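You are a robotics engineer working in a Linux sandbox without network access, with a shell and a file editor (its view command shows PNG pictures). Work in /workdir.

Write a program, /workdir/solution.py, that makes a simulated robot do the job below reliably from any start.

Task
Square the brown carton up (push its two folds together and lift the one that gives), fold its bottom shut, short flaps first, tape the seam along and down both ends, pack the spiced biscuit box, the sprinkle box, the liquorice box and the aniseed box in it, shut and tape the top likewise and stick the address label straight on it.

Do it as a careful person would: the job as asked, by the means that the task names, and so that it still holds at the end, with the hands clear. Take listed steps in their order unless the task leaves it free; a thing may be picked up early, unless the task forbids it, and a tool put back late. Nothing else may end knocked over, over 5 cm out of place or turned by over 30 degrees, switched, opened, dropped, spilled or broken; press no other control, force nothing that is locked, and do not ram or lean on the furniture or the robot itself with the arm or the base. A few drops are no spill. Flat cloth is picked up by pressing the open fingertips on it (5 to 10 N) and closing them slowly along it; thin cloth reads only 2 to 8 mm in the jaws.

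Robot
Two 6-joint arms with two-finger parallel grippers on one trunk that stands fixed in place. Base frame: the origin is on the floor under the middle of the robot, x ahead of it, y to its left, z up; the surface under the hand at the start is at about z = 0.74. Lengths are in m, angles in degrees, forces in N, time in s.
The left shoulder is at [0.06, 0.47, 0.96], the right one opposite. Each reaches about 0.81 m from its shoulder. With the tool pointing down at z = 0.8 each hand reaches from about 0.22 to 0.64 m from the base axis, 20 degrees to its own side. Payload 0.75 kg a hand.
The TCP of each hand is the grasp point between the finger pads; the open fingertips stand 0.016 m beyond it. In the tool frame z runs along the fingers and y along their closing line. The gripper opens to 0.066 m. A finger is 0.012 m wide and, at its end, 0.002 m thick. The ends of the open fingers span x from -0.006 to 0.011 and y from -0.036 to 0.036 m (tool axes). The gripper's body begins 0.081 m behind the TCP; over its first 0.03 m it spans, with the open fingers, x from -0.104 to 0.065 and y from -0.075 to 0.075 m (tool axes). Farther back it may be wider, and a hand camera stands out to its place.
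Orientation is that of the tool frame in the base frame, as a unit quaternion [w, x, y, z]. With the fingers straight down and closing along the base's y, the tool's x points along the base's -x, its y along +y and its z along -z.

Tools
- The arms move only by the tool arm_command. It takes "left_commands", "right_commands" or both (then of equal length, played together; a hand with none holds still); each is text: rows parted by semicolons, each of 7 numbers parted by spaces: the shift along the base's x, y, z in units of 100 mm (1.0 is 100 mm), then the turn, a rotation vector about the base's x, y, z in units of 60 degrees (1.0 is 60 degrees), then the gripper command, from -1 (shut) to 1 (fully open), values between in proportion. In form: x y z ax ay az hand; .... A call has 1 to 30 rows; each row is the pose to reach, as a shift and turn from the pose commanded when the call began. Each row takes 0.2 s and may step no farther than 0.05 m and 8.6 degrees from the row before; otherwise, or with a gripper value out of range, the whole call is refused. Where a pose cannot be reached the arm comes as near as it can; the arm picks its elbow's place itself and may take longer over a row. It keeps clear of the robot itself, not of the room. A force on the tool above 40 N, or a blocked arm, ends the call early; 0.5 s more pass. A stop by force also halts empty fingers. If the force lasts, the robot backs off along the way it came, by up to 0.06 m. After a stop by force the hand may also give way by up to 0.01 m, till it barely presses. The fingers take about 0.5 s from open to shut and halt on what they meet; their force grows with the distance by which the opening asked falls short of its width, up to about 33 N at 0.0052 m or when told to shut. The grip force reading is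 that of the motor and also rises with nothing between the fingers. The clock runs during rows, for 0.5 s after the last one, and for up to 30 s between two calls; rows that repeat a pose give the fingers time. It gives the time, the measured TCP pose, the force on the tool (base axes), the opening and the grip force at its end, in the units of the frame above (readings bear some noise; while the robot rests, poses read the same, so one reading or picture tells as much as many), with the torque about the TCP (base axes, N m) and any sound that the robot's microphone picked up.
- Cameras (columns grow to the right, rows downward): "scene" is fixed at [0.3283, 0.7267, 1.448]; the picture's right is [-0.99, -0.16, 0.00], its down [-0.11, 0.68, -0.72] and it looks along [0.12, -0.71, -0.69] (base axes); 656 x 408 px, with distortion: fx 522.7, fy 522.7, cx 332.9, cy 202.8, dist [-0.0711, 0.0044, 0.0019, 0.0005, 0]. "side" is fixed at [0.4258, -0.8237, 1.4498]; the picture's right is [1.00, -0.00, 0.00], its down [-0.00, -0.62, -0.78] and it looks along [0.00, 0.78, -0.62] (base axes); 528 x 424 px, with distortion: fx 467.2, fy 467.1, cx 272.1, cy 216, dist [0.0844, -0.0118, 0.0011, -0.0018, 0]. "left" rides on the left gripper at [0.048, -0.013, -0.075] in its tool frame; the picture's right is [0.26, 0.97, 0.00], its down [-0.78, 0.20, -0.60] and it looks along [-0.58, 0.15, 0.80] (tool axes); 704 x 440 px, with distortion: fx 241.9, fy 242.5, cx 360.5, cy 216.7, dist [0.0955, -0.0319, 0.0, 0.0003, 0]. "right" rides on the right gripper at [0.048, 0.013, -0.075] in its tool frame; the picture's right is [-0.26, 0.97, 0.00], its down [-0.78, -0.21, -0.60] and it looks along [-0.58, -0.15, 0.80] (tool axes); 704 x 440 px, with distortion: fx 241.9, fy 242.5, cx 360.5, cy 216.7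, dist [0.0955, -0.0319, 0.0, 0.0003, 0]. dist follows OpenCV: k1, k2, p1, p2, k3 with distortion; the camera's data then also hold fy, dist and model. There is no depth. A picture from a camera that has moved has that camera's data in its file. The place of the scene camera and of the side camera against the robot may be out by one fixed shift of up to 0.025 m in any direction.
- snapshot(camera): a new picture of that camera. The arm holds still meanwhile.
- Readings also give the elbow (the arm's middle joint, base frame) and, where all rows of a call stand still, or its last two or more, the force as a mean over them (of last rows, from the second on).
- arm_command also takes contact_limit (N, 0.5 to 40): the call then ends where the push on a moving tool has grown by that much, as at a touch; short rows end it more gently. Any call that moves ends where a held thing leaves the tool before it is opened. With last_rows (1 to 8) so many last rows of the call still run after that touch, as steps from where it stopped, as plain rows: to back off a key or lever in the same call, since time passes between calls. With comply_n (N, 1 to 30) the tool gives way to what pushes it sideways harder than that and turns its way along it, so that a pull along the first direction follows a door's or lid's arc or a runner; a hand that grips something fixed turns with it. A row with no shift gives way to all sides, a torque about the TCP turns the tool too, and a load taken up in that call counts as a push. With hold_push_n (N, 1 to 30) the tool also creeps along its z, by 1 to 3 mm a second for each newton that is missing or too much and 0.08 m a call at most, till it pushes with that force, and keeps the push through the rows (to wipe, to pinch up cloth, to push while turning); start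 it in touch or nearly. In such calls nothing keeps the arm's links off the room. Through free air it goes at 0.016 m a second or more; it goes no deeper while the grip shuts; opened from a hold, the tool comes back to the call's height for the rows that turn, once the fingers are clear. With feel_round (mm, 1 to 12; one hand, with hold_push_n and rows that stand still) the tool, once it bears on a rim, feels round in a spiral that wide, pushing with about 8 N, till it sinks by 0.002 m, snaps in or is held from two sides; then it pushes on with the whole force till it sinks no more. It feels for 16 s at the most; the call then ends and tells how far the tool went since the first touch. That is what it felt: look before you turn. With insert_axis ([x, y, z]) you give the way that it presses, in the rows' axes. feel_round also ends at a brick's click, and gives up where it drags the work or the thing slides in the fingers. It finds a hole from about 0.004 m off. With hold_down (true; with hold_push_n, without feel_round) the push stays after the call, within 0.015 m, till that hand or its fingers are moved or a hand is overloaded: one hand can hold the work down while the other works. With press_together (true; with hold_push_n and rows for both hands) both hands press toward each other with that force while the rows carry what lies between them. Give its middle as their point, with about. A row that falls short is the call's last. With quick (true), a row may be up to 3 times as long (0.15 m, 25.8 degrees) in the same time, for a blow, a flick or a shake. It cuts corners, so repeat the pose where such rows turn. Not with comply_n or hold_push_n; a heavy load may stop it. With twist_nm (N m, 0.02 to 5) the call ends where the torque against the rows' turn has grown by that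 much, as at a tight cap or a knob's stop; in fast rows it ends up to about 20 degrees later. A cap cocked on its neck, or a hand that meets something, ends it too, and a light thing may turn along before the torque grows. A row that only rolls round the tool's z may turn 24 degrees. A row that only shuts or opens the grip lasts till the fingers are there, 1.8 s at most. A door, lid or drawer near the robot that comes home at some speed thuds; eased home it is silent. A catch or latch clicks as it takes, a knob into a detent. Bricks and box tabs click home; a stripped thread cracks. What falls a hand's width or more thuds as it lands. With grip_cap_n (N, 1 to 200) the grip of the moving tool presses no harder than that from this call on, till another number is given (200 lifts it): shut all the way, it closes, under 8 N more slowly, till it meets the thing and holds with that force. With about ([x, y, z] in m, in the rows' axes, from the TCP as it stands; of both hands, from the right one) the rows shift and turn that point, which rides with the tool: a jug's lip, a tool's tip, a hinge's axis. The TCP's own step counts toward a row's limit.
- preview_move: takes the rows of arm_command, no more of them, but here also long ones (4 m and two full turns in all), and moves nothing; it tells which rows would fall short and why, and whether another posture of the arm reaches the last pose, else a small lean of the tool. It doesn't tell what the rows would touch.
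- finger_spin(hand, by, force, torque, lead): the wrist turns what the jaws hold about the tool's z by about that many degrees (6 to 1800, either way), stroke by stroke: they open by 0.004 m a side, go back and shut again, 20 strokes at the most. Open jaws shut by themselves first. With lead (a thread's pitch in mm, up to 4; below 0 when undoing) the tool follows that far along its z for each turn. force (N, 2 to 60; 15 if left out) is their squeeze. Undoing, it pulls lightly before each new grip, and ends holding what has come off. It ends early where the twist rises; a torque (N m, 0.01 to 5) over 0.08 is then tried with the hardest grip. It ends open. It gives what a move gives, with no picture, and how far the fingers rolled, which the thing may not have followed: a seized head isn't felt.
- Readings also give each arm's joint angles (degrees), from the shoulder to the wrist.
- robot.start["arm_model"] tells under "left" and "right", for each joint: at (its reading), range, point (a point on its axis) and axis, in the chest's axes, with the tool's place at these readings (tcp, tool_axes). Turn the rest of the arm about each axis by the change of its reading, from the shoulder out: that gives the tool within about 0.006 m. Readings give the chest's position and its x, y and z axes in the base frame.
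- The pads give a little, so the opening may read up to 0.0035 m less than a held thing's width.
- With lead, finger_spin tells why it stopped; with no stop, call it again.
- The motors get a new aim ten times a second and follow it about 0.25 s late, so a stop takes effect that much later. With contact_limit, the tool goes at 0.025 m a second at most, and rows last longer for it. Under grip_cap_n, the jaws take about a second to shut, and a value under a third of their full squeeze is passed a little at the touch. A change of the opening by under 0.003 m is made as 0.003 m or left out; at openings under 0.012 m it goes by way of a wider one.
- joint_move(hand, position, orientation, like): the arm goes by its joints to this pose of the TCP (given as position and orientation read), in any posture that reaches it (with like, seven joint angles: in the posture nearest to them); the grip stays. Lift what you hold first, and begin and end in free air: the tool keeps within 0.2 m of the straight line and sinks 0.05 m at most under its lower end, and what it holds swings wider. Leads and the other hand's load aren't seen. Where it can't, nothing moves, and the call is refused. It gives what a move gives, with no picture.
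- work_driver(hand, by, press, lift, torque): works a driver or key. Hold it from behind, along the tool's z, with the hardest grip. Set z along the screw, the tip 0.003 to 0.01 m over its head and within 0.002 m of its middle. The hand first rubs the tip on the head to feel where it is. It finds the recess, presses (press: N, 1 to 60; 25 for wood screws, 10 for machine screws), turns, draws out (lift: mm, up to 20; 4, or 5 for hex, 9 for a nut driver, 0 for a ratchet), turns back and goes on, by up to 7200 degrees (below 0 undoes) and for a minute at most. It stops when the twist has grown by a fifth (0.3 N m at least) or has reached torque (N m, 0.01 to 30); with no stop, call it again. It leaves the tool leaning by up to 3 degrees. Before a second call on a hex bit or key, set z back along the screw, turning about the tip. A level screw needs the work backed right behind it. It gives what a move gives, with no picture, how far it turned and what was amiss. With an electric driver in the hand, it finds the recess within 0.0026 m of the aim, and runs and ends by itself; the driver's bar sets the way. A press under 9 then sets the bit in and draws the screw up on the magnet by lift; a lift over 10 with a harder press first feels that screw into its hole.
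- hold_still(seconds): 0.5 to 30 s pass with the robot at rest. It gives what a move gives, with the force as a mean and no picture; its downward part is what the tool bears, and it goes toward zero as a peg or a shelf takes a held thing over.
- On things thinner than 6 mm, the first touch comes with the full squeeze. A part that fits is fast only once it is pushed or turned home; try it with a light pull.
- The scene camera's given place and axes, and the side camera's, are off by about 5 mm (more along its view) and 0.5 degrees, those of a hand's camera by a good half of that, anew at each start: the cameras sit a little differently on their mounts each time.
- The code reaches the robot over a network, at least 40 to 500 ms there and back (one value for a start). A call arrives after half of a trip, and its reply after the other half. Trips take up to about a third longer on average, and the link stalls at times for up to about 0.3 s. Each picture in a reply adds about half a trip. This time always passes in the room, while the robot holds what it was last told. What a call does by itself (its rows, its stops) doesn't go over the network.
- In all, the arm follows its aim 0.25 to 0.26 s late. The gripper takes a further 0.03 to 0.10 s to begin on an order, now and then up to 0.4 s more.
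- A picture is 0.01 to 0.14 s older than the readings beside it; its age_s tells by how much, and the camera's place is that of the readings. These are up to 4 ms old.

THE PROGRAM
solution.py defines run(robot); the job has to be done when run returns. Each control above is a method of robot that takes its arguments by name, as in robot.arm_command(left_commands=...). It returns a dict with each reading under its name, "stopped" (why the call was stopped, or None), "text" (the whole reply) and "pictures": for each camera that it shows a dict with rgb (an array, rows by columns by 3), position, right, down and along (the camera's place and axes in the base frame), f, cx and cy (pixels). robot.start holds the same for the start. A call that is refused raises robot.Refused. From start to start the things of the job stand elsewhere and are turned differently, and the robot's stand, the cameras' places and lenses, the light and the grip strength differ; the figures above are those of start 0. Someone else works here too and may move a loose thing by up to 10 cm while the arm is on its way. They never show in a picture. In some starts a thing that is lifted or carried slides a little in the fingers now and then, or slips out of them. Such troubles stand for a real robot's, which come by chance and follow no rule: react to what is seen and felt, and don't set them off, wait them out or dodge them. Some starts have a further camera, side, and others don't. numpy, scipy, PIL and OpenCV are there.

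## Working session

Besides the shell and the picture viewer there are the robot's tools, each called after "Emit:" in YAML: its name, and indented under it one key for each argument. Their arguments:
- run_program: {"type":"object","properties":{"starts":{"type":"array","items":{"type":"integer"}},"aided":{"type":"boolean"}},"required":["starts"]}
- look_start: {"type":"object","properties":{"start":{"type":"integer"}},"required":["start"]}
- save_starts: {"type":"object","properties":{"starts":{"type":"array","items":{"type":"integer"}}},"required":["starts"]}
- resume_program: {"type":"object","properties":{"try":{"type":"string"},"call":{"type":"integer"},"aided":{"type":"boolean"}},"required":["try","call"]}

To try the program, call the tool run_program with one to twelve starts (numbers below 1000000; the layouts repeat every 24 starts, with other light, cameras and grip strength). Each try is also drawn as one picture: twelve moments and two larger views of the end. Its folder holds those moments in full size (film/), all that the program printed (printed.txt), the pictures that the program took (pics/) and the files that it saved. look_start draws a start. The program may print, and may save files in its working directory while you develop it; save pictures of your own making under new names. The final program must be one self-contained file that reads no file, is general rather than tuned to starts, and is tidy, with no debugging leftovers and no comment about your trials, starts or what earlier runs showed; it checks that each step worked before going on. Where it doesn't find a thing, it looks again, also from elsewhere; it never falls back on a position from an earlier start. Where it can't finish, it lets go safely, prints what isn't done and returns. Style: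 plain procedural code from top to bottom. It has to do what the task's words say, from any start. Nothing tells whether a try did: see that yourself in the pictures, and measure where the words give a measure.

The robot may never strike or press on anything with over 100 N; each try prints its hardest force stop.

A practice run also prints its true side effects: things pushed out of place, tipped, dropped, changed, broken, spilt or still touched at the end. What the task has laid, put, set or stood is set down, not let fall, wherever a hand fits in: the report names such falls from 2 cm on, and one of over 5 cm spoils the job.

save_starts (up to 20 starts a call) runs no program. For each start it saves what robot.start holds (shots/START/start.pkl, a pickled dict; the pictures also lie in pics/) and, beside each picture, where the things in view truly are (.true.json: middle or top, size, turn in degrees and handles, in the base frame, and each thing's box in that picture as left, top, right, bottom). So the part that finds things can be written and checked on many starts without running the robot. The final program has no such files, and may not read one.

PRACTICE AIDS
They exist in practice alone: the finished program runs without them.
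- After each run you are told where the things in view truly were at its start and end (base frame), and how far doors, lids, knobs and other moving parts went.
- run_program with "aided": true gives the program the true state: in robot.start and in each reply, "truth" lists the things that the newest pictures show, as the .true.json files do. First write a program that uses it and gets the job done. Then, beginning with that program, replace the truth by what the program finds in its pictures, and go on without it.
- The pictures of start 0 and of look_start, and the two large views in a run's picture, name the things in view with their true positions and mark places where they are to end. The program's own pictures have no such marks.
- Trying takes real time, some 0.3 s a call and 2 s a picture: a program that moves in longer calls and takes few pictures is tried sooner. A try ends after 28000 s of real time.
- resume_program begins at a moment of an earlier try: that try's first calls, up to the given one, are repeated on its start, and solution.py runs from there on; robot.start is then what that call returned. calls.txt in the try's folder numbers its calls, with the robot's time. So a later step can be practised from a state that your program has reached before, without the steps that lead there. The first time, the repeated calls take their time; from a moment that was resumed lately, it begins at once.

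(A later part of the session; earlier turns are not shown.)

```bash
cd /workdir && cat dry.py && cat t2.py && sed -n '/^def run/,$p' runs/038_start18/solution.py | head -70 && cat src/e1.py src/e2.py src/e4.py; cat runs/074_start18/printed.txt | tail -50
```

```text
"""kinematic dry run: exec(open('dry.py').read()) after setting PARTS"""
import sys,pickle
import numpy as np
exec(''.join(open('/workdir/src/%s.py'%p).read() for p in PARTS))
np.set_printoptions(precision=3,suppress=True,linewidth=200)
RESUME=None
def box(x,y,z,n=4): return np.array([(a,b,c) for a in np.linspace(*x,n) for b in np.linspace(*y,n) for c in np.linspace(*z,n)])
def hand_cloud(w):
    f=[(x,s*(w/2+y),0.016-d) for d in np.linspace(0,0.085,8) for x in (-0.003-d*0.4*min(1,0.05/(d+1e-9)),0.008+d*0.27) for y in (0,0.002+d*0.4) for s in (1,-1)]
    cyl=[(r*np.cos(a),r*np.sin(a),z) for z,r in ((-0.1,0.033),(-0.12,0.033),(-0.14,0.033),(-0.16,0.035),(-0.18,0.04),(-0.2,0.04),(-0.23,0.035)) for a in np.arange(12)*np.pi/6]
    return np.vstack([f,cyl,box((-0.025,0.025),(-0.075,0.075),(-0.095,-0.075),7),box((0.03,0.063),(-0.025,0.025),(-0.1,-0.072)),box((-0.12,-0.05),(-0.022,0.022),(-0.14,-0.095),5)])
class Dry:
    class Refused(Exception): pass
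    def __init__(s,q=None):
        s.q=q or {'left':np.array([52.3,19,67.7,0.1,94.7,52.1]),'right':np.array([41.6,12.6,89.7,0.1,79.1,41.4])}
        s.cmd={h:fk(h,s.q[h]+SAG*levers(h,s.q[h])) for h in HANDS};s.w={h:0.066 for h in HANDS};s.t=0;s.n=0;s.log=[];s.start=s.reply();s.start['pictures']={};s.held={}
    def reply(s,text=''):
        r={'time':s.t,'stopped':None,'text':text}
        for h in HANDS:
            T=fk(h,s.q[h]);r.update({h+'_position':T[:3,3],h+'_orientation':to_quat(T[:3,:3]),h+'_joint angles':np.insert(s.q[h],2,0),h+'_ft_force':np.zeros(3),h+'_ft_torque':np.zeros(3),h+'_grip_width':max(s.w[h],0.003),h+'_finger_force':0})
        return r
    def hold_still(s,seconds): s.t+=seconds;return s.reply()
    def cloud(s,h):
        T,e,w=fk(h,s.q[h],True)
        ring=np.array([[1,0,0],[-1,0,0],[0,1,0],[0,-1,0],[0,0,1],[0,0,-1]])*0.035
        return np.vstack([at(T,hand_cloud(s.w[h])),*([at(T,s.held[h])] if h in s.held else []),(np.linspace(e,w,10)[:,None]+ring).reshape(-1,3)])
    def arm_command(s,**a):
        from scipy.spatial import cKDTree
        rows={h:np.array([[float(v) for v in r.split()] for r in a[h+'_commands'].split(';')]) for h in HANDS if h+'_commands' in a}
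        A=dict(s.cmd);s.n+=1;bad=''
        for k in range(len(next(iter(rows.values())))):
            for h,R in rows.items():
                r=R[k];T=pose(A[h][:3,3]+r[:3]/10,cv2.Rodrigues(np.radians(r[3:6]*60))[0]@A[h][:3,:3]);s.cmd[h]=T;s.w[h]=(r[6]+1)*0.033
                c=ik(h,T);q0=s.q[h]+SAG*levers(h,s.q[h]);q=min(c,key=lambda q:np.abs(q-q0).sum(),default=None)
                if q is None or np.abs(q-q0).max()>70:
                    print('DRY: %s unreachable/jump call %d row %d'%(h,s.n,k),T[:3,3],q0.round(),None if q is None else q.round());return s.reply('out of reach')
                s.q[h]=q-SAG*levers(h,q)
            P={h:s.cloud(h) for h in HANDS};e={'n':s.n,'hh':cKDTree(P['left']).query(P['right'])[0].min()}
            for h in HANDS:
                q=s.q[h];p=P[h];w=fk(h,q,True)[2];body=p[64:]
                e[h]=(np.minimum(q-JOINT_LO,JOINT_HI-q).min(),abs(q[4]),0.604-np.linalg.norm(w-SHOULDER[h]),body[:,2].min()-TABLE,np.maximum(p[:,0]-0.15,p[:,2]-0.85).min(),q.copy(),fk(h,q),s.w[h])
            s.log.append(e);s.t+=0.2
        s.t+=1
        return s.reply()
    def report(s,name):
        L=s.log;s.log=[]
        if not L: return
        print('%-10s calls %d rows %d hand-hand %.0f |'%(name,len({e['n'] for e in L}),len(L),1000*min(e['hh'] for e in L)),*['%s lim %.0f q5 %.0f reach %.0f table %.0f deck %.0f |'%(h[0],*[min(e[h][i] for e in L)*m for i,m in enumerate((1,1,1000,1000,1000))]) for h in HANDS])
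        return L
def show(*a): pass
def dprint(*a): pass

def mark(*a): pass
GUN=np.vstack([box((-0.153,-0.02),(-0.027,-0.005),(-0.016,0.016),6),[(0.036+0.055*np.cos(a),0.007+0.055*np.sin(a),z) for a in np.arange(16)*np.pi/8 for z in (-0.029,0,0.029)],box((0.09,0.155),(-0.06,-0.02),(-0.029,0.029))])
def st(*a): pass
PARTS='kin cam mot see start sq stand flap turn tape'.split()
exec(open('dry.py').read())
from scipy.spatial import cKDTree
R=Dry();begin(R)
import itertools
e=END+ROLLER_RADIUS
held=pose([-0.04,-0.016,-0.006],frame([0.77,0,-0.64],x=[1,0,0]))
def cloud(h,T,w,gun=False):
    q=posture(h,T)
    if q is None: return None,None
    R.q[h]=q;R.w[h]=w;R.held={h:at(inv(held),GUN)} if gun else {}
    return R.cloud(h),q
def reach(h,T): return 0.604-np.linalg.norm(T[:3,3]-T[:3,2]*HAND-SHOULDER[h])
full=[(-e-0.015,-0.065,100),(-e+0.02,-0.065,100),(-e+0.02,0.012,100),(-0.04,-0.01,100),(0.03,-0.01,80),(0.1,-0.01,50),(e,0.012,44),(e,-0.07,42),(e+0.03,-0.08,65)]
for stn in [(0.39,-0.1,45),(0.38,-0.07,50),(0.36,-0.06,52),(0.36,-0.06,60),(0.36,-0.09,45),(0.36,-0.09,55)]:
    E=level_pose(*stn,TABLE+0.1365);E2=level_pose(*stn,TABLE+0.0525)
    way=[gun_at(E,*p)@held for p in full]
    tree=cKDTree(np.vstack([cloud('right',T,0.022,True)[0] for T in way[5:]]))
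    res=[]
    for ac,al,lean,d,roll in itertools.product((0.05,0.07),(-0.06,-0.02,0.02,0.06),(20,35,50,65),(-20,-35,-50,-65,-80),(0,90,180,270)):
        M=rz(np.radians(d))@leaning('left',lean)@rz(np.radians(roll))
        T=E@pose([ac,al,TOP]-M@[0,0,0.016],M)
        if reach('left',T)<0.02: continue
        c,q=cloud('left',T,0.003)
        if c is None or c[64:,2].min()<E[2,3]+TOP+0.005: continue
        res.append((round(1000*tree.query(c)[0].min()),round(1000*reach('left',T)),ac,al,lean,d,roll,q.round().astype(int).tolist()))
    print(stn,'right reach',round(1000*min(reach('right',T) for T in way)),'deck',round(1000*min(np.maximum(c[:,0]-0.15,c[:,2]-0.85).min() for c in [cloud('right',gun_at(E2,*p)@held,0.022,True)[0] for p in full])))
    for r in sorted(res,reverse=True)[:4]: print('   ',r)
def run(robot):
    dbegin(robot)
    C=S['C']
    print(push_folds(C,0.008));show('open')
    go(on_arc(C,30,0.008),on_arc(C,38,0.005),on_arc(C,46,0.005),on_arc(C,55,0.005),step=0.006);show(55)
    D=level_pose(0.35,-0.095,0)
    go(*[on_arc(between(C,D,s),55,0.005) for s in (0.33,0.66,1)],step=0.012,turn=3)
    C=S['C']=D;show('slid')
    go(*[on_arc(C,a) for a in range(60,101,8)],step=0.008);show(100)
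    go({'right':on_arc(C,103,0.003,0.005)['right']},step=0.004,rest=2)
    go({'left':shifted(S['aim']['left'],[0,0.03,0.005]),'step':0.005},{'left':shifted(S['aim']['left'],[0,0.11,0.15])},{'left':shifted(S['aim']['left'],[0,0.25,0.25])});show('out')
    for a in (120,132,142):
        go(*[{'right':on_arc(C,b,0.0,0.003)['right']} for b in (a-6,a)],step=0.008,rest=2);show(a)
    go(*[{'right':on_arc(C,b,0.0,0.0)['right']} for b in range(135,75,-8)],step=0.008)
    go({'right':shifted(S['aim']['right'],[0,-0.04,0.06])});show('free')
    mark('square')

RESUME = b'\x80\x04\x95\xab\x17\x00\x00\x00\x00\x00\x00}\x94(\x8c\x01S\x94}\x94(\x8c\x03aim\x94}\x94(\x8c\x04left\x94\x8c\x16numpy._core.multiarray\x94\x8c\x0c_reconstruct\x94\x93\x94\x8c\x05numpy\x94\x8c\x07ndarray\x94\x93\x94K\x00\x85\x94C\x01b\x94\x87\x94R\x94(K\x01K\x04K\x04\x86\x94h\t\x8c\x05dtype\x94\x93\x94\x8c\x02f8\x94\x89\x88\x87\x94R\x94(K\x03\x8c\x01<\x94NNNJ\xff\xff\xff\xffJ\xff\xff\xff\xffK\x00t\x94b\x89C\x80\x17\xed\xb0A)\x94\xd2\xbf\x0cG\xe6\x04<\x9f\xee?\x82\xf0\x1b\x02\xccC\xa5\xbc\x1f\x85\xebQ\xb8\x1e\xd5?\xf7\xc8K\x01\x81H\xee?m\xf7Vi\x8a_\xd2?a.\x01\xe9\xd1\xfc\xc2\xbf233333\xd3?\xc3\xab`\x9a\x80+\xc2\xbfc\x8f\x9b\xb1?\x0c\xa6\xbf\xa5\xa2\xac\xd9]\xa5\xef\xbf|\x14\xaeG\xe1z\xf0?\x00\x00\x00\x00\x00\x00\x00\x00\x00\x00\x00\x00\x00\x00\x00\x00\x00\x00\x00\x00\x00\x00\x00\x00\x00\x00\x00\x00\x00\x00\xf0?\x94t\x94b\x8c\x05right\x94h\x08h\x0bK\x00\x85\x94h\r\x87\x94R\x94(K\x01K\x04K\x04\x86\x94h\x15\x89C\x80\x13\xed\xb0A)\x94\xd2\xbf\x0bG\xe6\x04<\x9f\xee\xbf\xe6\xcep\xe9DP\xb1\xbc\x1d\x85\xebQ\xb8\x1e\xd5?\xf5\xc8K\x01\x81H\xee\xbfm\xf7Vi\x8a_\xd2?_.\x01\xe9\xd1\xfc\xc2?333333\xd3\xbf\xc2\xab`\x9a\x80+\xc2\xbfk\x8f\x9b\xb1?\x0c\xa6?\xa4\xa2\xac\xd9]\xa5\xef\xbf{\x14\xaeG\xe1z\xf0?\x00\x00\x00\x00\x00\x00\x00\x00\x00\x00\x00\x00\x00\x00\x00\x00\x00\x00\x00\x00\x00\x00\x00\x00\x00\x00\x00\x00\x00\x00\xf0?\x94t\x94bu\x8c\x04sent\x94}\x94(h\x05h\x08h\x0bK\x00\x85\x94h\r\x87\x94R\x94(K\x01K\x04K\x04\x86\x94h\x15\x89C\x80\xa53\x80\xa9\xdd\xa7\xcf\xbfun\xc1n\xfe\xf7\xee?B\xcf\x88sEN\xa8?v\xc1E\t\xd9B\xd5?\xd6|\xb9y\xa5\xbb\xee?\x9d\xb2\x1b\xdc\xb7\x15\xd0?\x0c\xb0\xd6\xb0\x81\xc7\xbe\xbf\xf4b\xc2\xefmP\xd3?TT>X\xbdk\xc0\xbf\xf1@i_\x14=\x90?\xc8\xc7/?E\xbb\xef\xbf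,\xf0R\xed\xd1\x8a\xf0?\x00\x00\x00\x00\x00\x00\x00\x00\x00\x00\x00\x00\x00\x00\x00\x00\x00\x00\x00\x00\x00\x00\x00\x00\x00\x00\x00\x00\x00\x00\xf0?\x94t\x94bh\x1ah\x08h\x0bK\x00\x85\x94h\r\x87\x94R\x94(K\x01K\x04K\x04\x86\x94h\x15\x89C\x802\xe1\x1aEHS\xd2\xbfV\xbcn:\xf7\xa8\xee\xbfY\xf3\xe7^\xb5\xd7g\xbf\xb7\x9ab\r\x98k\xd5?n\xf1<\xbaO\x86\xee\xbf\xb1\xc2\xf6<\xda9\xd2?\xc0f;\xf5\x80C\xb8?\xc8j\x14\x1e\xe9\x90\xd3\xbf\x13P\xdb\xfc\x14\t\xb7\xbf\xcdacp\x06\xa2\x9e?\xd1Z\x174\x16\xdb\xef\xbf\xe1\xddb8\x12\x87\xf0?\x00\x00\x00\x00\x00\x00\x00\x00\x00\x00\x00\x00\x00\x00\x00\x00\x00\x00\x00\x00\x00\x00\x00\x00\x00\x00\x00\x00\x00\x00\xf0?\x94t\x94bu\x8c\x04grip\x94}\x94(h\x05G?\xb0\xe5`A\x897Lh\x1aG?\xb0\xe5`A\x897Lu\x8c\x01q\x94}\x94(h\x05h\x08h\x0bK\x00\x85\x94h\r\x87\x94R\x94(K\x01K\x06\x85\x94h\x15\x89C0\x8cYNW8\x06<@\xc0\x89\xbe\xaeJ\x16$\xc0\xa8,\x98k\x17\xdaZ@y1~I\t\xb2\x1e@\x1d\x9a\x03\xf8\x0c\xadS@\xa5\xd17\xc2e,G\xc0\x94t\x94bh\x1ah\x08h\x0bK\x00\x85\x94h\r\x87\x94R\x94(K\x01K\x06\x85\x94h\x15\x89C0\x98\xad?\x95\xbb1;@\n\x17\x8b])\xef\x1f\xc0YgR$UKZ@\xf8h\x0e\x9b\x81\xe6\x1e@?\xc5C\x9f\xee\xbeS@\x16\xadR0\xdd\x93G\xc0\x94t\x94bu\x8c\x04lead\x94}\x94(h\x05h\x08h\x0bK\x00\x85\x94h\r\x87\x94R\x94(K\x01K\x06\x85\x94h\x15\x89C0\xb8\x1e\x85\xebQ\xb8\xce\xbf\xe1z\x14\xaeG\xe1\xda\xbfR\xb8\x1e\x85\xebQ\xd8?333333\xc3?)\\\x8f\xc2\xf5(\xbc\xbf\xecQ\xb8\x1e\x85\xeb\xd1?\x94t\x94bh\x1ah\x08h\x0bK\x00\x85\x94h\r\x87\x94R\x94(K\x01K\x06\x85\x94h\x15\x89C0\xb8\x1e\x85\xebQ\xb8\xce\xbf\xe1z\x14\xaeG\xe1\xda?R\xb8\x1e\x85\xebQ\xd8\xbf333333\xc3?)\\\x8f\xc2\xf5(\xbc?\xecQ\xb8\x1e\x85\xeb\xd1?\x94t\x94bu\x8c\x06offset\x94}\x94(h\x05h\x08h\x0bK\x00\x85\x94h\r\x87\x94R\x94(K\x01K\t\x85\x94h\x15\x89CH\x03\xba\xf1W8 \xef\xbf\xcd\x1a\xa5\xc3D-\xcd\xbf5AP\xb1Pa\xaa\xbf\xa2H\xe2\xc7\x07\\\x08@0\xb4\xe6\x1b\xb9>\xe6?\x9b>1/\nZ\xf7?#;\x8f\xdc\xfd\x83\xfc?\xf8B\xd8mml\x03@\xaf(\x0e\xc9\x05\xea\xdc?\x94t\x94bh\x1ah\x08h\x0bK\x00\x85\x94h\r\x87\x94R\x94(K\x01K\t\x85\x94h\x15\x89CH\xf0\xf8o\x1e\x08\x0c\xec\xbf\xfcs*M\x02r\xde?\xd5\x9c\xea\xe1e\xf1\xea\xbf\xb0\x9c\x9f\\\x83\xf9\x07@\xa6?;\xda*8\x01\xc0\xc8\xb3\xa0\xa7\x85\xd9\xe5\xbf6\xf0\xe6!SC$\xc0j\xa9\x9a=<\xce\x0c\xc0A\n*r\xa8\xcd\x83\xbf\x94t\x94bu\x8c\x05mount\x94}\x94(\x8c\x04left\x94h\x08h\x0bK\x00\x85\x94h\r\x87\x94R\x94(K\x01K\x06\x85\x94h\x15\x89C0\xd2\xe7\x9bw8\xf8\r@+\xe5\xbe\xfb\xbc\xad\xd1\xbf\xba\x81@S\x0e[\n@ZA\xc9\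x8b\x85T\x86\xbf\xf3\xa9d\xbbf^\x98\xbf\x8fT/\xbb \xb6\xab\xbf\x94t\x94b\x8c\x05right\x94h\x08h\x0bK\x00\x85\x94h\r\x87\x94R\x94(K\x01K\x06\x85\x94h\x15\x89C0\xfb\x15\xf4\xa6T\xb5\xb3?\xd7`\xae\x9a8J\xeb\xbf\x7f\'\x92Y3\x1d\xed?\x8e\xed&e\xa2\xd4\xc2\xbfQ}\x11rD\x93\xbc?\xd5\x9d\x94\xd4\xd21\xb4?\x94t\x94b\x8c\x05scene\x94h\x08h\x0bK\x00\x85\x94h\r\x87\x94R\x94(K\x01K\x06\x85\x94h\x15\x89C0\x0b\x89\xe0D\xc4\xbe\x10\xc0\xfb\x15\x99\xd4\xebm(@\xb5\xfa\x89\xb9\x91\xab$@\xe1\xfea!q\r\xe2\xbfF\xe9\x15\x07)q\xb6\xbf\xd2\x8ek\xbbpM\xc6\xbf\x94t\x94b\x8c\x04side\x94h\x08h\x0bK\x00\x85\x94h\r\x87\x94R\x94(K\x01K\x06\x85\x94h\x15\x89C0w\xf5~O{\x13\x16@\x0fm\xa0\x11o\x82\x07@AN\xf6v\x9dy!@\x89\xd4l\xda\xa6z\xb7\xbf\xff\xd2\xd8\x03[\xb9\xc0?N\nb\xb9\x8e\xe9\x93?\x94t\x94bu\x8c\x01C\x94h\x08h\x0bK\x00\x85\x94h\r\x87\x94R\x94(K\x01K\x04K\x04\x86\x94h\x15\x89C\x80\x1a\xb3\x04^\xf9\xff\xef?\xc9\x19\xf3\xe8o\x9ad\xbf\x00\x00\x00\x00\x00\x00\x00\x00\x13\xf9\xc9dY\xcd\xdc?\xc9\x19\xf3\xe8o\x9ad?\x1a\xb3\x04^\xf9\xff\xef?\x00\x00\x00\x00\x00\x00\x00\x00,\x8e1\xb6\x9d\xec\xa1?\x00\x00\x00\x00\x00\x00\x00\x00\x00\x00\x00\x00\x00\x00\x00\x00\x00\x00\x00\x00\x00\x00\xf0?\xaeG\xe1z\x14\xae\xe7?\x00\x00\x00\x00\x00\x00\x00\x00\x00\x00\x00\x00\x00\x00\x00\x00\x00\x00\x00\x00\x00\x00\x00\x00\x00\x00\x00\x00\x00\x00\xf0?\x94t\x94bu\x8c\x01n\x94K\x1b\x8c\x02TR\x94}\x94(\x8c\x0cbrown carton\x94}\x94(\x8c\x04name\x94\x8c\x0cbrown carton\x94\x8c\x06centre\x94]\x94(G?\xdc\xcc\xcc\xcc\xcc\xcc\xcdG?\xa1\xeb\x85\x1e\xb8Q\xecG?\xe7\xbev\xc8\xb49Xe\x8c\x04size\x94]\x94(G?\xce\xb8Q\xeb\x85\x1e\xb8G?\xb9\xdb"\xd0\xe5`BG?pbM\xd2\xf1\xa9\xfce\x8c\x03yaw\x94G\xc0V\x80\x00\x00\x00\x00\x00\x8c\x04tilt\x94K\x00\x8c\nfoot_top_z\x94]\x94(G?\xe7\xae\x14z\xe1G\xaeG?\xe7\xc6\xa7\xef\x9d\xb2-e\x8c\x01t\x94K\x1bu\x8c\x12spiced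 biscuit box\x94}\x94(h\x85\x8c\x12spiced biscuit box\x94h\x87]\x94(G?\xd7\xbev\xc8\xb49XG?\xd0bM\xd2\xf1\xa9\xfcG?\xe8Q\xeb\x85\x1e\xb8Reh\x89]\x94(G?\xc1\xeb\x85\x1e\xb8Q\xecG?\xac(\xf5\xc2\x8f\\)G?\xa4z\xe1G\xae\x14{eh\x8bG@d`\x00\x00\x00\x00\x00h\x8cK\x00h\x8d]\x94(G?\xe7\xae\x14z\xe1G\xaeG?\xe8\xf5\xc2\x8f\\(\xf6eh\x8fK\x1bu\x8c\x13brown carton inside\x94}\x94(h\x85\x8c\x13brown carton inside\x94\x8c\x03top\x94]\x94(G?\xd9\xeb\x85\x1e\xb8Q\xecG?\xa1\xeb\x85\x1e\xb8Q\xecG?\xea~\xf9\xdb"\xd0\xe5eh\x89]\x94(G?\xcd/\x1a\x9f\xbev\xc9G?\xc49X\x10bM\xd3eh\x8bG\xc0V\x80\x00\x00\x00\x00\x00h\x8fK\x1bu\x8c\x0csprinkle box\x94}\x94(h\x85\x8c\x0csprinkle box\x94h\x87]\x94(G?\xdd\xf3\xb6E\xa1\xca\xc1G?\xd9\x16\x87+\x02\x0cJG?\xe8Q\xeb\x85\x1e\xb8Reh\x89]\x94(G?\xbc(\xf5\xc2\x8f\\)G?\xac(\xf5\xc2\x8f\\)G?\xa4z\xe1G\xae\x14{eh\x8bG@1\x00\x00\x00\x00\x00\x00h\x8cK\x00h\x8d]\x94(G?\xe7\xae\x14z\xe1G\xaeG?\xe8\xf5\xc2\x8f\\(\xf6eh\x8fK\x1bu\x8c\rliquorice box\x94}\x94(h\x85\x8c\rliquorice box\x94h\x87]\x94(G?\xe3|\xed\x91hr\xb0G?\xd6\xb8Q\xeb\x85\x1e\xb8G?\xe8(\xf5\xc2\x8f\\)eh\x89]\x94(G?\xb3333333G?\xa9\x99\x99\x99\x99\x99\x9aG?\x9e\xb8Q\xeb\x85\x1e\xb8eh\x8bG\x00\x00\x00\x00\x00\x00\x00\x00h\x8cK\x00h\x8d]\x94(G?\xe7\xae\x14z\xe1G\xaeG?\xe8\xa3\xd7\n=p\xa4eh\x8fK\x1bu\x8c\x0baniseed box\x94}\x94(h\x85\x8c\x0baniseed box\x94h\x87]\x94(G?\xe4bM\xd2\xf1\xa9\xfcG?\xbbdZ\x1c\xac\x081G?\xe81&\xe9x\xd4\xfeeh\x89]\x94(G?\xb4z\xe1G\xae\x14{G?\xa7\n=p\xa3\xd7\nG?\xa0bM\xd2\xf1\xa9\xfceh\x8bG\xc0D\x80\x00\x00\x00\x00\x00h\x8cK\x00h\x8d]\x94(G?\xe7\xae\x14z\xe1G\xaeG?\xe8\xb49X\x10bNeh\x8fK\x1bu\x8c\raddress label\x94}\x94(h\x85\x8c\raddress label\x94h\x87]\x94(G?\xe5G\xae\x14z\xe1HG\xbf\xd4z\xe1G\xae\x14{G?\xea\x14z\xe1G\xae\x14eh\x89]\x94(G?\xb3t\xbcj~\xf9\xdbG?\xbd/\x1a\x9f\xbev\xc9G\x00\x00\x00\x00\x00\x00\x00\x00eh\x8bG\xc0V\x80\x00\x00\x00\x00\x00h\x8cK\x00h\x8d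]\x94(G?\xea\x0cI\xba^5?G?\xea\x1c\xac\x081&\xe9eh\x8fK\x1bu\x8c\x1ebrown carton front bottom flap\x94}\x94(\x8c\x04name\x94\x8c\x1ebrown carton front bottom flap\x94\x8c\x06centre\x94]\x94(G?\xd6\xc8\xb49X\x10bG?\xa1\xeb\x85\x1e\xb8Q\xecG?\xe7\xbev\xc8\xb49Xe\x8c\x07handles\x94]\x94]\x94(G?\xd4\x8bC\x95\x81\x06%G?\xb2\xf1\xa9\xfb\xe7l\x8bG?\xe7\xbev\xc8\xb49Xea\x8c\x05moves\x94\x8c\x05turns\x94\x8c\x04axis\x94]\x94(G\x00\x00\x00\x00\x00\x00\x00\x00G?\xf0\x00\x00\x00\x00\x00\x00G\x00\x00\x00\x00\x00\x00\x00\x00e\x8c\x05pivot\x94]\x94(G?\xd9\x897K\xc6\xa7\xf0G?\xa1\xeb\x85\x1e\xb8Q\xecG?\xe7\xbev\xc8\xb49Xe\x8c\x03now\x94G\x00\x00\x00\x00\x00\x00\x00\x00\x8c\tshut_open\x94]\x94(G@V\x80\x00\x00\x00\x00\x00G\x00\x00\x00\x00\x00\x00\x00\x00eh\x8fK\x1au\x8c\x1dbrown carton back bottom flap\x94}\x94(h\x85\x8c\x1dbrown carton back bottom flap\x94h\x87]\x94(G?\xd6\xc8\xb49X\x10bG\xbf\xc1G\xae\x14z\xe1HG?\xe8\x10bM\xd2\xf1\xaae\x8c\x07handles\x94]\x94]\x94(G?\xd4\x8bC\x95\x81\x06%G\xbf\xc6E\xa1\xca\xc0\x83\x12G?\xe8\x10bM\xd2\xf1\xaaea\x8c\x05moves\x94\x8c\x05turns\x94\x8c\x04axis\x94]\x94(G\x00\x00\x00\x00\x00\x00\x00\x00G\xbf\xf0\x00\x00\x00\x00\x00\x00G\x00\x00\x00\x00\x00\x00\x00\x00e\x8c\x05pivot\x94]\x94(G?\xd9\x897K\xc6\xa7\xf0G\xbf\xc1G\xae\x14z\xe1HG?\xe8\x10bM\xd2\xf1\xaae\x8c\x03now\x94G\x00\x00\x00\x00\x00\x00\x00\x00\x8c\tshut_open\x94]\x94(G@V\x80\x00\x00\x00\x00\x00G\x00\x00\x00\x00\x00\x00\x00\x00eh\x8fK\x1bu\x8c\x1dbrown carton left bottom flap\x94}\x94(h\x85\x8c\x1dbrown carton left bottom flap\x94h\x87]\x94(G?\xd7\n=p\xa3\xd7\nG?\xb1\xeb\x85\x1e\xb8Q\xecG?\xe7\xf7\xce\xd9\x16\x87+eh\xca]\x94]\x94(G?\xd4\xcc\xcc\xcc\xcc\xcc\xcdG?\xa6\x04\x18\x93t\xbcjG?\xe8\x00\x00\x00\x00\x00\x00eah\xcd\x8c\x05turns\x94h\xcf]\x94(G\x00\x00\x00\x00\x00\x00\x00\x00G\xbf\xf0\x00\x00\x00\x00\x00\x00G?\x9e\xb8Q\xeb\x85\x1e\xb8eh\xd1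]\x94(G?\xd9\xca\xc0\x83\x12n\x98G?\xb1\xeb\x85\x1e\xb8Q\xecG?\xe7\xf7\xce\xd9\x16\x87+eh\xd3G\x00\x00\x00\x00\x00\x00\x00\x00h\xd4]\x94(G@V\x80\x00\x00\x00\x00\x00G\x00\x00\x00\x00\x00\x00\x00\x00eh\x8fK\x1bu\x8c\x1ebrown carton right bottom flap\x94}\x94(h\x85\x8c\x1ebrown carton right bottom flap\x94h\x87]\x94(G?\xd7\n=p\xa3\xd7\nG\xbf\xc5\xc2\x8f\\(\xf5\xc3G?\xe7\xd7\n=p\xa3\xd7eh\xca]\x94]\x94(G?\xd4\xcc\xcc\xcc\xcc\xcc\xcdG\xbf\xc2M\xd2\xf1\xa9\xfb\xe7G?\xe7\xce\xd9\x16\x87+\x02eah\xcd\x8c\x05turns\x94h\xcf]\x94(G\x00\x00\x00\x00\x00\x00\x00\x00G?\xf0\x00\x00\x00\x00\x00\x00G\xbf\x9e\xb8Q\xeb\x85\x1e\xb8eh\xd1]\x94(G?\xd9\xca\xc0\x83\x12n\x98G\xbf\xc5\xc2\x8f\\(\xf5\xc3G?\xe7\xd7\n=p\xa3\xd7eh\xd3G\x80\x00\x00\x00\x00\x00\x00\x00h\xd4]\x94(G@V\x80\x00\x00\x00\x00\x00G\x00\x00\x00\x00\x00\x00\x00\x00eh\x8fK\x1bu\x8c\x16brown carton back wall\x94}\x94(h\x85\x8c\x16brown carton back wall\x94h\x87]\x94(G?\xdc\xcc\xcc\xcc\xcc\xcc\xcdG\xbf\xc1G\xae\x14z\xe1HG?\xe8\x10bM\xd2\xf1\xaaeh\xcd\x8c\x05turns\x94h\xcf]\x94(G\xbf\xf0\x00\x00\x00\x00\x00\x00G\x00\x00\x00\x00\x00\x00\x00\x00G\x00\x00\x00\x00\x00\x00\x00\x00eh\xd1]\x94(G?\xdc\xcc\xcc\xcc\xcc\xcc\xcdG\xbf\xd0Q\xeb\x85\x1e\xb8RG?\xe8\x00\x00\x00\x00\x00\x00eh\xd3G@f@\x00\x00\x00\x00\x00h\xd4]\x94(G@V\x80\x00\x00\x00\x00\x00G\x00\x00\x00\x00\x00\x00\x00\x00eh\x8fK\x1bu\x8c\x16brown carton left wall\x94}\x94(h\x85\x8c\x16brown carton left wall\x94h\x87]\x94(G?\xdc\xcc\xcc\xcc\xcc\xcc\xcdG?\xb1\xeb\x85\x1e\xb8Q\xecG?\xe7\xf7\xce\xd9\x16\x87+eh\xcd\x8c\x05turns\x94h\xcf]\x94(G\xbf\xf0\x00\x00\x00\x00\x00\x00G\x00\x00\x00\x00\x00\x00\x00\x00G\x00\x00\x00\x00\x00\x00\x00\x00eh\xd1]\x94(G?\xdc\xcc\xcc\xcc\xcc\xcc\xcdG\xbf\x8e\xb8Q\xeb\x85\x1e\xb8G?\xe8\x00\x00\x00\x00\x00\x00eh\xd3G@\x00\x00\x00\x00\x00\x00\x00h\xd4]\x94(G@V\x80\x00\x00\x00\x00\x00G\x00\x00\x00\x00\x00\x00\x00\x00eh\x8fK\x1bu\x8c\x17brown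 carton right wall\x94}\x94(h\x85\x8c\x17brown carton right wall\x94h\x87]\x94(G?\xdc\xcc\xcc\xcc\xcc\xcc\xcdG\xbf\xc5\xc2\x8f\\(\xf5\xc3G?\xe7\xd7\n=p\xa3\xd7eh\xcd\x8c\x05turns\x94h\xcf]\x94(G\xbf\xf0\x00\x00\x00\x00\x00\x00G\x00\x00\x00\x00\x00\x00\x00\x00G\x00\x00\x00\x00\x00\x00\x00\x00eh\xd1]\x94(G?\xdc\xcc\xcc\xcc\xcc\xcc\xcdG\xbf\xb5\xc2\x8f\\(\xf5\xc3G?\xe7\xc6\xa7\xef\x9d\xb2-eh\xd3G@\x00\x00\x00\x00\x00\x00\x00h\xd4]\x94(G@V\x80\x00\x00\x00\x00\x00G\x00\x00\x00\x00\x00\x00\x00\x00eh\x8fK\x1bu\x8c\x1abrown carton left top flap\x94}\x94(h\xb6\x8c\x1abrown carton left top flap\x94h\xb8]\x94(G?\xe1G\xae\x14z\xe1HG?\xb1\xeb\x85\x1e\xb8Q\xecG?\xe7\xf7\xce\xd9\x16\x87+eh\xba]\x94]\x94(G?\xe2ffffffG?\xb1\xeb\x85\x1e\xb8Q\xecG?\xe7\xf7\xce\xd9\x16\x87+eah\xbd\x8c\x05turns\x94h\xbf]\x94(G\x00\x00\x00\x00\x00\x00\x00\x00G?\xf0\x00\x00\x00\x00\x00\x00G\xbf\x9e\xb8Q\xeb\x85\x1e\xb8eh\xc1]\x94(G?\xdf\xce\xd9\x16\x87+\x02G?\xb1\xeb\x85\x1e\xb8Q\xecG?\xe7\xf7\xce\xd9\x16\x87+eh\xc3G\x00\x00\x00\x00\x00\x00\x00\x00h\xc4]\x94(G@V\x80\x00\x00\x00\x00\x00G\x00\x00\x00\x00\x00\x00\x00\x00eh\x8fK\x1au\x8c\x1bbrown carton front top flap\x94}\x94(h\xb6\x8c\x1bbrown carton front top flap\x94h\xb8]\x94(G?\xe1hr\xb0 \xc4\x9cG?\xa1\xeb\x85\x1e\xb8Q\xecG?\xe7\xbev\xc8\xb49Xeh\xba]\x94]\x94(G?\xe2\x87+\x02\x0cI\xbaG?\xa1\xeb\x85\x1e\xb8Q\xecG?\xe7\xbev\xc8\xb49Xeah\xbd\x8c\x05turns\x94h\xbf]\x94(G\x00\x00\x00\x00\x00\x00\x00\x00G\xbf\xf0\x00\x00\x00\x00\x00\x00G\x00\x00\x00\x00\x00\x00\x00\x00eh\xc1]\x94(G?\xe0\x081&\xe9x\xd5G?\xa1\xeb\x85\x1e\xb8Q\xecG?\xe7\xbev\xc8\xb49Xeh\xc3G\x00\x00\x00\x00\x00\x00\x00\x00h\xc4]\x94(G@V\x80\x00\x00\x00\x00\x00G\x00\x00\x00\x00\x00\x00\x00\x00eh\x8fK\x1au\x8c\rblue tape gun\x94}\x94(h\x85\x8c\rblue tape gun\x94h\x87]\x94(G?\xdd`A\x897K\xc7G\xbf\xd9&\xe9x\xd4\xfd\xf4G?\xe8\x9b\xa5\xe3S\xf7\xcfeh\x89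]\x94(G?\xd3\xa5\xe3S\xf7\xce\xd9G?\xc0\x00\x00\x00\x00\x00\x00G?\xad\xb2-\x0eV\x04\x19eh\x8bG\xc0$\x00\x00\x00\x00\x00\x00h\x8cK\x00h\x8d]\x94(G?\xe7\xae\x14z\xe1G\xaeG?\xe9\x897K\xc6\xa7\xf0eh\xca]\x94]\x94(G?\xd7K\xc6\xa7\xef\x9d\xb2G\xbf\xd97K\xc6\xa7\xef\x9eG?\xe8\x9b\xa5\xe3S\xf7\xcfeah\x8fK\x1bu\x8c\x1abrown carton back top flap\x94}\x94(h\x85\x8c\x1abrown carton back top flap\x94h\x87]\x94(G?\xe1hr\xb0 \xc4\x9cG\xbf\xc1G\xae\x14z\xe1HG?\xe8\x10bM\xd2\xf1\xaaeh\xca]\x94]\x94(G?\xe2\x87+\x02\x0cI\xbaG\xbf\xc1G\xae\x14z\xe1HG?\xe8\x10bM\xd2\xf1\xaaeah\xcd\x8c\x05turns\x94h\xcf]\x94(G\x00\x00\x00\x00\x00\x00\x00\x00G?\xf0\x00\x00\x00\x00\x00\x00G\x00\x00\x00\x00\x00\x00\x00\x00eh\xd1]\x94(G?\xe0\x081&\xe9x\xd5G\xbf\xc1G\xae\x14z\xe1HG?\xe8\x10bM\xd2\xf1\xaaeh\xd3G\x00\x00\x00\x00\x00\x00\x00\x00h\xd4]\x94(G@V\x80\x00\x00\x00\x00\x00G\x00\x00\x00\x00\x00\x00\x00\x00eh\x8fK\x1bu\x8c\x1bbrown carton right top flap\x94}\x94(h\x85\x8c\x1bbrown carton right top flap\x94h\x87]\x94(G?\xe1G\xae\x14z\xe1HG\xbf\xc5\xc2\x8f\\(\xf5\xc3G?\xe7\xd7\n=p\xa3\xd7eh\xca]\x94]\x94(G?\xe2ffffffG\xbf\xc5\xc2\x8f\\(\xf5\xc3G?\xe7\xd7\n=p\xa3\xd7eah\xcd\x8c\x05turns\x94h\xcf]\x94(G\x00\x00\x00\x00\x00\x00\x00\x00G\xbf\xf0\x00\x00\x00\x00\x00\x00G?\x9e\xb8Q\xeb\x85\x1e\xb8eh\xd1]\x94(G?\xdf\xce\xd9\x16\x87+\x02G\xbf\xc5\xc2\x8f\\(\xf5\xc3G?\xe7\xd7\n=p\xa3\xd7eh\xd3G\x80\x00\x00\x00\x00\x00\x00\x00h\xd4]\x94(G@V\x80\x00\x00\x00\x00\x00G\x00\x00\x00\x00\x00\x00\x00\x00eh\x8fK\x1bu\x8c\x0clabel feeder\x94}\x94(\x8c\x04name\x94\x8c\x0clabel feeder\x94\x8c\x06centre\x94]\x94(G?\xe6\x1c\xac\x081&\xe9G\xbf\xd4z\xe1G\xae\x14{G?\xe8\xdd/\x1a\x9f\xbewe\x8c\x04size\x94]\x94(G?\xbe\xb8Q\xeb\x85\x1e\xb8G?\xbe5?|\xed\x91hG?\xb3333333e\x8c\x03yaw\x94G\xc0V\x80\x00\x00\x00\x00\x00\x8c\x04tilt\x94K\x00\x8c\nfoot_top_z\x94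]\x94(G?\xe7\xae\x14z\xe1G\xaeG?\xea\x14z\xe1G\xae\x14eh\x8fK\x17uuu.'

def Z(h,a): return [0,MIRROR[h]*np.sin(np.radians(a)),-np.cos(np.radians(a))]
def stance(h,kind,a,up):
    out=np.array([0,-MIRROR[h],0.]);r=np.radians(a)
    if kind=='-x': return frame(Z(h,a),x=out),np.array([-0.003,0,0.016]),0.011*np.sin(r)+up,0.05
    if kind=='+x': return frame(Z(h,a),x=-out),np.array([0.008,0,0.016]),0.011*np.sin(r)+up,0.05
    return frame(Z(h,a),x=[-1,0,0]),np.array([0.0025,0,0.016]),0.001*np.sin(r)+up,0.0
def run(robot):
    dbegin(robot)
    y0={'left':0.12,'right':-0.29};sg={'left':-1,'right':1}
    last=None;home=S['C'][1,3]
    RA=('-x',15,0.001);RB=('-x',0,0.004);RC=('+x',20,0.005);RD=('+x',20,0.0035);RE=('+x',20,0.0065);LA=('-x',15,0);LB=('+x',18,0);LC=('+x',26,0)
    for L,R in ((LA,RA),(LA,RB),(LB,RA),(LB,RB),(LC,RA),(LC,RB),(LC,RC),(LC,RD),(LC,RE),(LB,RC),(LB,RD),(LB,RE),(LA,RC),(LA,RD)):
        c=TR['brown carton'];C=level_pose(*c['centre'][:2],c['yaw']+90);Y=C[:3,1]
        st={'left':stance('left',*L),'right':stance('right',*R)}
        def tp(h,y,z):
            M,tip,z0,w=st[h];return C@pose(np.array([0,y,z+z0])-M@tip,M)
        if last is None or last!=(L[0],R[0]):
            if last: go({h:shifted(S['aim'][h],[0,0,0.15]) for h in HANDS})
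            swing({h:tp(h,y0[h]-sg[h]*0.012,0.15) for h in HANDS},floor=0.88)
        last=(L[0],R[0])
        g={'left':tp('left',0.128,0.003),'right':tp('right',-0.298,0.002)}
        go({h:shifted(T,[0,0,0.02]) for h,T in g.items()},dict(g,left_grip=st['left'][3],right_grip=st['right'][3],step=0.006));settle(g,0.001,3)
        def show(n): return '%s %s %s w%s t%s y%.3f'%(n,*['%s %s F%s'%(h[0],(at(inv(C),at(tool(h),st[h][1]))*1000).round().astype(int),force(h).round().astype(int)) for h in HANDS],ang('left wall'),TR['brown carton']['tilt'],TR['brown carton']['centre'][1])
        lift=0;out=[];f=0;zc=None
        for k in range(40):
            zr=at(inv(C),at(tool('right'),st['right'][1]))[2]
            if f>4 and zc is None: zc=zr
            if zc: lift=min(0.018,lift+0.004)
            s=steer({'left':tp('left',0.12,-0.0005),'right':tp('right',-0.29,lift)},free=Y,limit=0.004)
            fz=force('left')[2]
            s['left'][2,3]=S['aim']['left'][2,3]+(0.0015 if fz>10 else -0.0015 if fz<5 else 0)
            yl=at(inv(C),at(tool('left'),st['left'][1]))[1]
            adv=0 if zc and zr<zc+0.012 and f>6 else 0.0015
            ok=go({'left':shifted(s['left'],-Y*np.clip(yl-0.12,0,0.003)),'right':shifted(s['right'],Y*adv)},rest=1);out.append(show(k))
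            f=-force('right')@Y
            if TR['brown carton left wall']['now']>4 or not ok or f>24 or max(np.linalg.norm(force(h)) for h in HANDS)>30: break
        print(L[:2],R,'zc %.1f f %.0f'%((zc or 0)*1000,f),out[-1][3:-7],TR['brown carton back wall']['centre'][2])
        go({'left':tp('left',0.13,0.004),'right':tp('right',-0.3,0.004)},step=0.006,rest=2)

CAM={'left':pose([0.048,-0.013,-0.075],np.column_stack([[0.26,0.97,0],[-0.78,0.2,-0.6],[-0.58,0.15,0.8]])),'right':pose([0.048,0.013,-0.075],np.column_stack([[-0.26,0.97,0],[-0.78,-0.21,-0.6],[-0.58,-0.15,0.8]]))}
def jgo(h,q1):
    q0=S['q'][h].copy(); n=int(np.abs(q1-q0).max()/4)+1
    return go(*[{h:fk(h,q0+(q1-q0)*k/n)} for k in range(1,n+1)],rest=1)
def run(robot):
    dbegin(robot)
    c=TR['brown carton']
    C=pose([c['centre'][0],c['centre'][1],TABLE],rot(UP,c['yaw']+90))
    mid=at(C,[0,-0.085,0]); rng=np.random.default_rng(1); data=[]
    D=frame([0,0,-1],x=[-1,0,0])
    park={'left':pose([0.25,0.55,1.05],D),'right':pose([0.25,-0.6,1.05],D)}
    go(park)
    for h in HANDS:
        n=0
        while n<36:
            p=np.array([rng.uniform(0.25,0.5),mid[1]-MIRROR[h]*rng.uniform(-0.05,0.3),rng.uniform(0.9,1.05)])
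            z=rot([*rng.normal(size=2),0],rng.uniform(0,75))@[0,0,-1]
            T=pose(p,frame(z,x=rng.normal(size=3)))
            Tc=T@CAM[h]; d=unit(mid-Tc[:3,3])
            if d@Tc[:3,2]<np.cos(np.radians(22)) or d[2]>-0.6: continue
            qs=[q for q in ik(h,T) if q[4]>20 and abs(q[3])<100 and abs(q[5])<150]
            if not qs: continue
            q=qs[0]; q0=S['q'][h]
            path=[fk(h,q0+(q-q0)*s) for s in np.linspace(0,1,12)]
            if min(P[2,3] for P in path)<0.89 or max(P[0,3] for P in path)>0.53 or min(P[0,3] for P in path)<0.22: continue
            if not jgo(h,q): continue
            v=look(h); n+=1
            data.append(dict(h=h,q=joints(h),T=tool(h),v=v,F=force(h),dq=np.sign(q-q0)))
        go({h:shifted(S['aim'][h],[0,0,0.05])});jgo(h,ik(h,park[h])[0])
    pickle.dump(dict(C=C,data=data),open('cal.pkl','wb'))
_c2=call
def call(name,**a):
    r=_c2(name,**a)
    if NCALL[0] in (55,56,57): print(NCALL[0],r['text'][:330],[k for k in r if not k.startswith(('left','right'))])
    return r
def run(robot):
    dbegin(robot)
    push_folds(S['C'])
5 -128 -69 | -2 -137 -80 | -1 -138 -80 | 0 0 |F-4 M-0.23 
6 -123 -69 | -1 -136 -80 | -2 -136 -80 | 0 0 |F-3 M-0.37 
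7 -118 -69 | -2 -136 -80 | -2 -138 -80 | 0 0 |F-4 M-0.51 
7 -113 -69 | -1 -135 -80 | -0 -137 -81 | 0 0 |F-2 M-0.59 
8 -108 -69 | 0 -133 -80 | -0 -137 -82 | 0 0 |F-4 M-0.67 
8 -108 5 | -0 -131 -8 | -1 -136 -10 | 0 0 |F-8 M-0.69 rip, rip
8 -109 12 | 1 -128 3 | 0 -132 1 | 0 0 |F-5 M-0.44 
7 -110 19 | 1 -119 10 | 1 -124 9 | 0 0 |F-6 M-0.07 
6 -111 26 | 0 -116 19 | -0 -118 18 | 0 0 |F-8 M-0.03 
6 -103 26 | 4 -106 16 | 3 -109 14 | 0 0 |F-1 M0.08 
4 -103 18 | 2 -104 12 | 2 -106 10 | 0 0 |F0 M0.13 
3 -101 14 | 2 -104 11 | 3 -105 9 | 0 0 |F1 M0.19 
2 -99 10 | 1 -101 11 | 1 -103 9 | 0 0 |F3 M0.27 rip
1 -97 6 | 1 -98 11 | -0 -97 10 | 0 0 |F4 M0.37 rip
0 -39 6 | 3 -41 10 | 1 -39 10 | 0 0 |F4 M0.36 rip, rip
-1 23 6 | -1 21 10 | -2 21 9 | 0 0 |F4 M0.24 rip, rip
-1 82 6 | -1 80 10 | -3 82 10 | 0 0 |F-1 M0.13 rip, rip
-0 82 10 | -1 82 11 | -8 83 11 | 0 0 |F-4 M0.11 
1 82 14 | -3 81 9 | -10 81 13 | 0 0 |F-4 M0.18 rip
2 84 10 | -0 81 9 | -10 82 12 | 0 0 |F-2 M-0.13 
2 86 6 | 1 82 9 | -8 81 12 | 0 0 |F-0 M-0.47 rip
1 112 6 | -0 109 8 | -9 108 12 | 0 0 |F-2 M-0.19 rip
1 117 6 | 1 111 8 | -8 113 12 | 0 0 |F-2 M-0.29 
1 122 6 | -1 120 7 | -10 119 11 | 0 0 |F-3 M-0.15 
1 127 6 | -1 129 2 | -12 128 6 | 0 0 |F-5 M0.23 
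2 115 4 | -1 127 3 | -10 127 5 | 0 0 |F4 M-0.28 
3 110 4 | -0 127 3 | -9 127 6 | 0 0 |F4 M-0.22 
3 105 4 | 0 126 3 | -10 125 7 | 0 0 |F4 M-0.02 
3 100 4 | 1 126 4 | -8 125 7 | 0 0 |F3 M0.04 
2 95 4 | 1 126 5 | -8 125 8 | 0 0 |F5 M0.18 
2 90 4 | 0 122 5 | -10 125 6 | 1 -2 |F5 M0.10 
2 85 4 | 1 122 5 | -10 125 6 | 1 -2 |F5 M0.21 
1 80 4 | -1 117 5 | -9 124 7 | -0 -7 |F5 M0.21 
2 75 4 | -1 115 6 | -8 125 6 | -0 -8 |F5 M0.33 
2 70 4 | -0 115 6 | -9 125 6 | -0 -10 |F5 M0.32 
2 65 4 | 1 102 5 | -6 126 7 | 1 -22 |F5 M0.13 
Traceback (most recent call last):
  File "solution.py", line 1043, in run
    lay_tape(S['E'])
    ~~~~~~~~^^^^^^^^
  File "solution.py", line 1017, in lay_tape
    y, z = bear_on(E, (-0.005, 0), LOW, free + 0.65)
           ~~~~~~~^^^^^^^^^^^^^^^^^^^^^^^^^^^^^^^^^^
  File "solution.py", line 958, in bear_on
    raise RuntimeError('the tape gun does not bear on the carton')
RuntimeError: the tape gun does not bear on the carton
```

```bash
cd /workdir && cat runs/072_start18/printed.txt | cut -c1-150 | tail -42; sed -n '/^def run/,/^RESUME/p' runs/072_start18/solution.py | grep -v '^RESUME' | cut -c1-220; cat runs/072_start18/calls.txt | tail -3; ls runs/072_start18
```

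```text
-7 96 10 | rd -9 94 11 | tr -13 88 12 | 2 6 | F-1 M-0.2 rip
-2 111 10 | rd -3 107 11 | tr -6 102 11 | 2 6 | F-3 M-0.3 rip
0 116 10 | rd -2 112 10 | tr -6 106 12 | 2 6 | F-2 M-0.3 
1 121 10 | rd -1 116 11 | tr -4 110 12 | 2 6 | F-2 M-0.2 
2 126 10 | rd -1 127 10 | tr -6 126 5 | 2 6 | F-2 M-0.0 
3 131 10 | rd 0 133 4 | tr -5 132 -1 | 2 6 | F-5 M0.3 
2 119 8 | rd -1 132 -10 | tr -5 134 -18 | 2 6 | F-4 M0.6 rip
3 109 6 | rd -3 129 -12 | tr -8 135 -25 | 2 6 | F-4 M0.7 rip
5 109 -22 | rd -3 128 -32 | tr -9 134 -46 | 2 6 | F-2 M0.8 rip
7 103 -55 | rd 1 126 -65 | tr -5 133 -79 | 2 6 | F-1 M0.9 
MARK down 160 t=343
6 111 -55 | rd 0 124 -67 | tr -6 135 -78 | 2 6 | F-3 M0.2 
6 117 -55 | rd 0 134 -65 | tr -4 148 -74 | 2 6 | F-2 M0.3 
6 123 -55 | rd 1 141 -61 | tr -2 154 -67 | 2 6 | F-1 M0.3 
5 153 -55 | rd 1 155 -60 | tr -2 168 -66 | 2 6 | F-6 M0.2 
MARK taped 172 t=377
def run(robot):
    dbegin(robot)
    E=S['E'];S['held']=inv(gunpose())@tool('right')
    A=25
    y,z=roll(E,0,0.006,A)
    y,top=roll(E,END-0.015-y,0,A)
    for _ in range(10):
        y,z=roll(E,0.005,0,A)
        if z<top-0.004: break
    else: raise RuntimeError('corner')
    y,z=roll(E,-0.012,-0.002,A)
    y,z=roll(E,-0.010,-0.002,A)
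    y,z=roll(E,0,-0.04-z,A)
    y,z=roll(E,-0.006,-0.065-z,A);mark('down');look('side')
    roll(E,0.008,0,40)
    roll(E,0.006,0,50)
    roll(E,0.006,0,58)
    roll(E,0.03,0,58)
    go({'left':shifted(on_top(E,0.05),0.03*E[:3,0]+0.03*E[:3,1])})
    travel({'left':shifted(REST['left'],[0.1,0.05,0])},1.03)
    away(level_pose(0.459,-0.393,-10,0.769));mark('taped')
    ends(trueE(TABLE+0.1365))

174 381.4 s snapshot
175 385.8 s arm_command
176 386.1 s snapshot
calls.txt
film
film.png
mark_down.pkl
mark_taped.pkl
pics
printed.txt
solution.py
```

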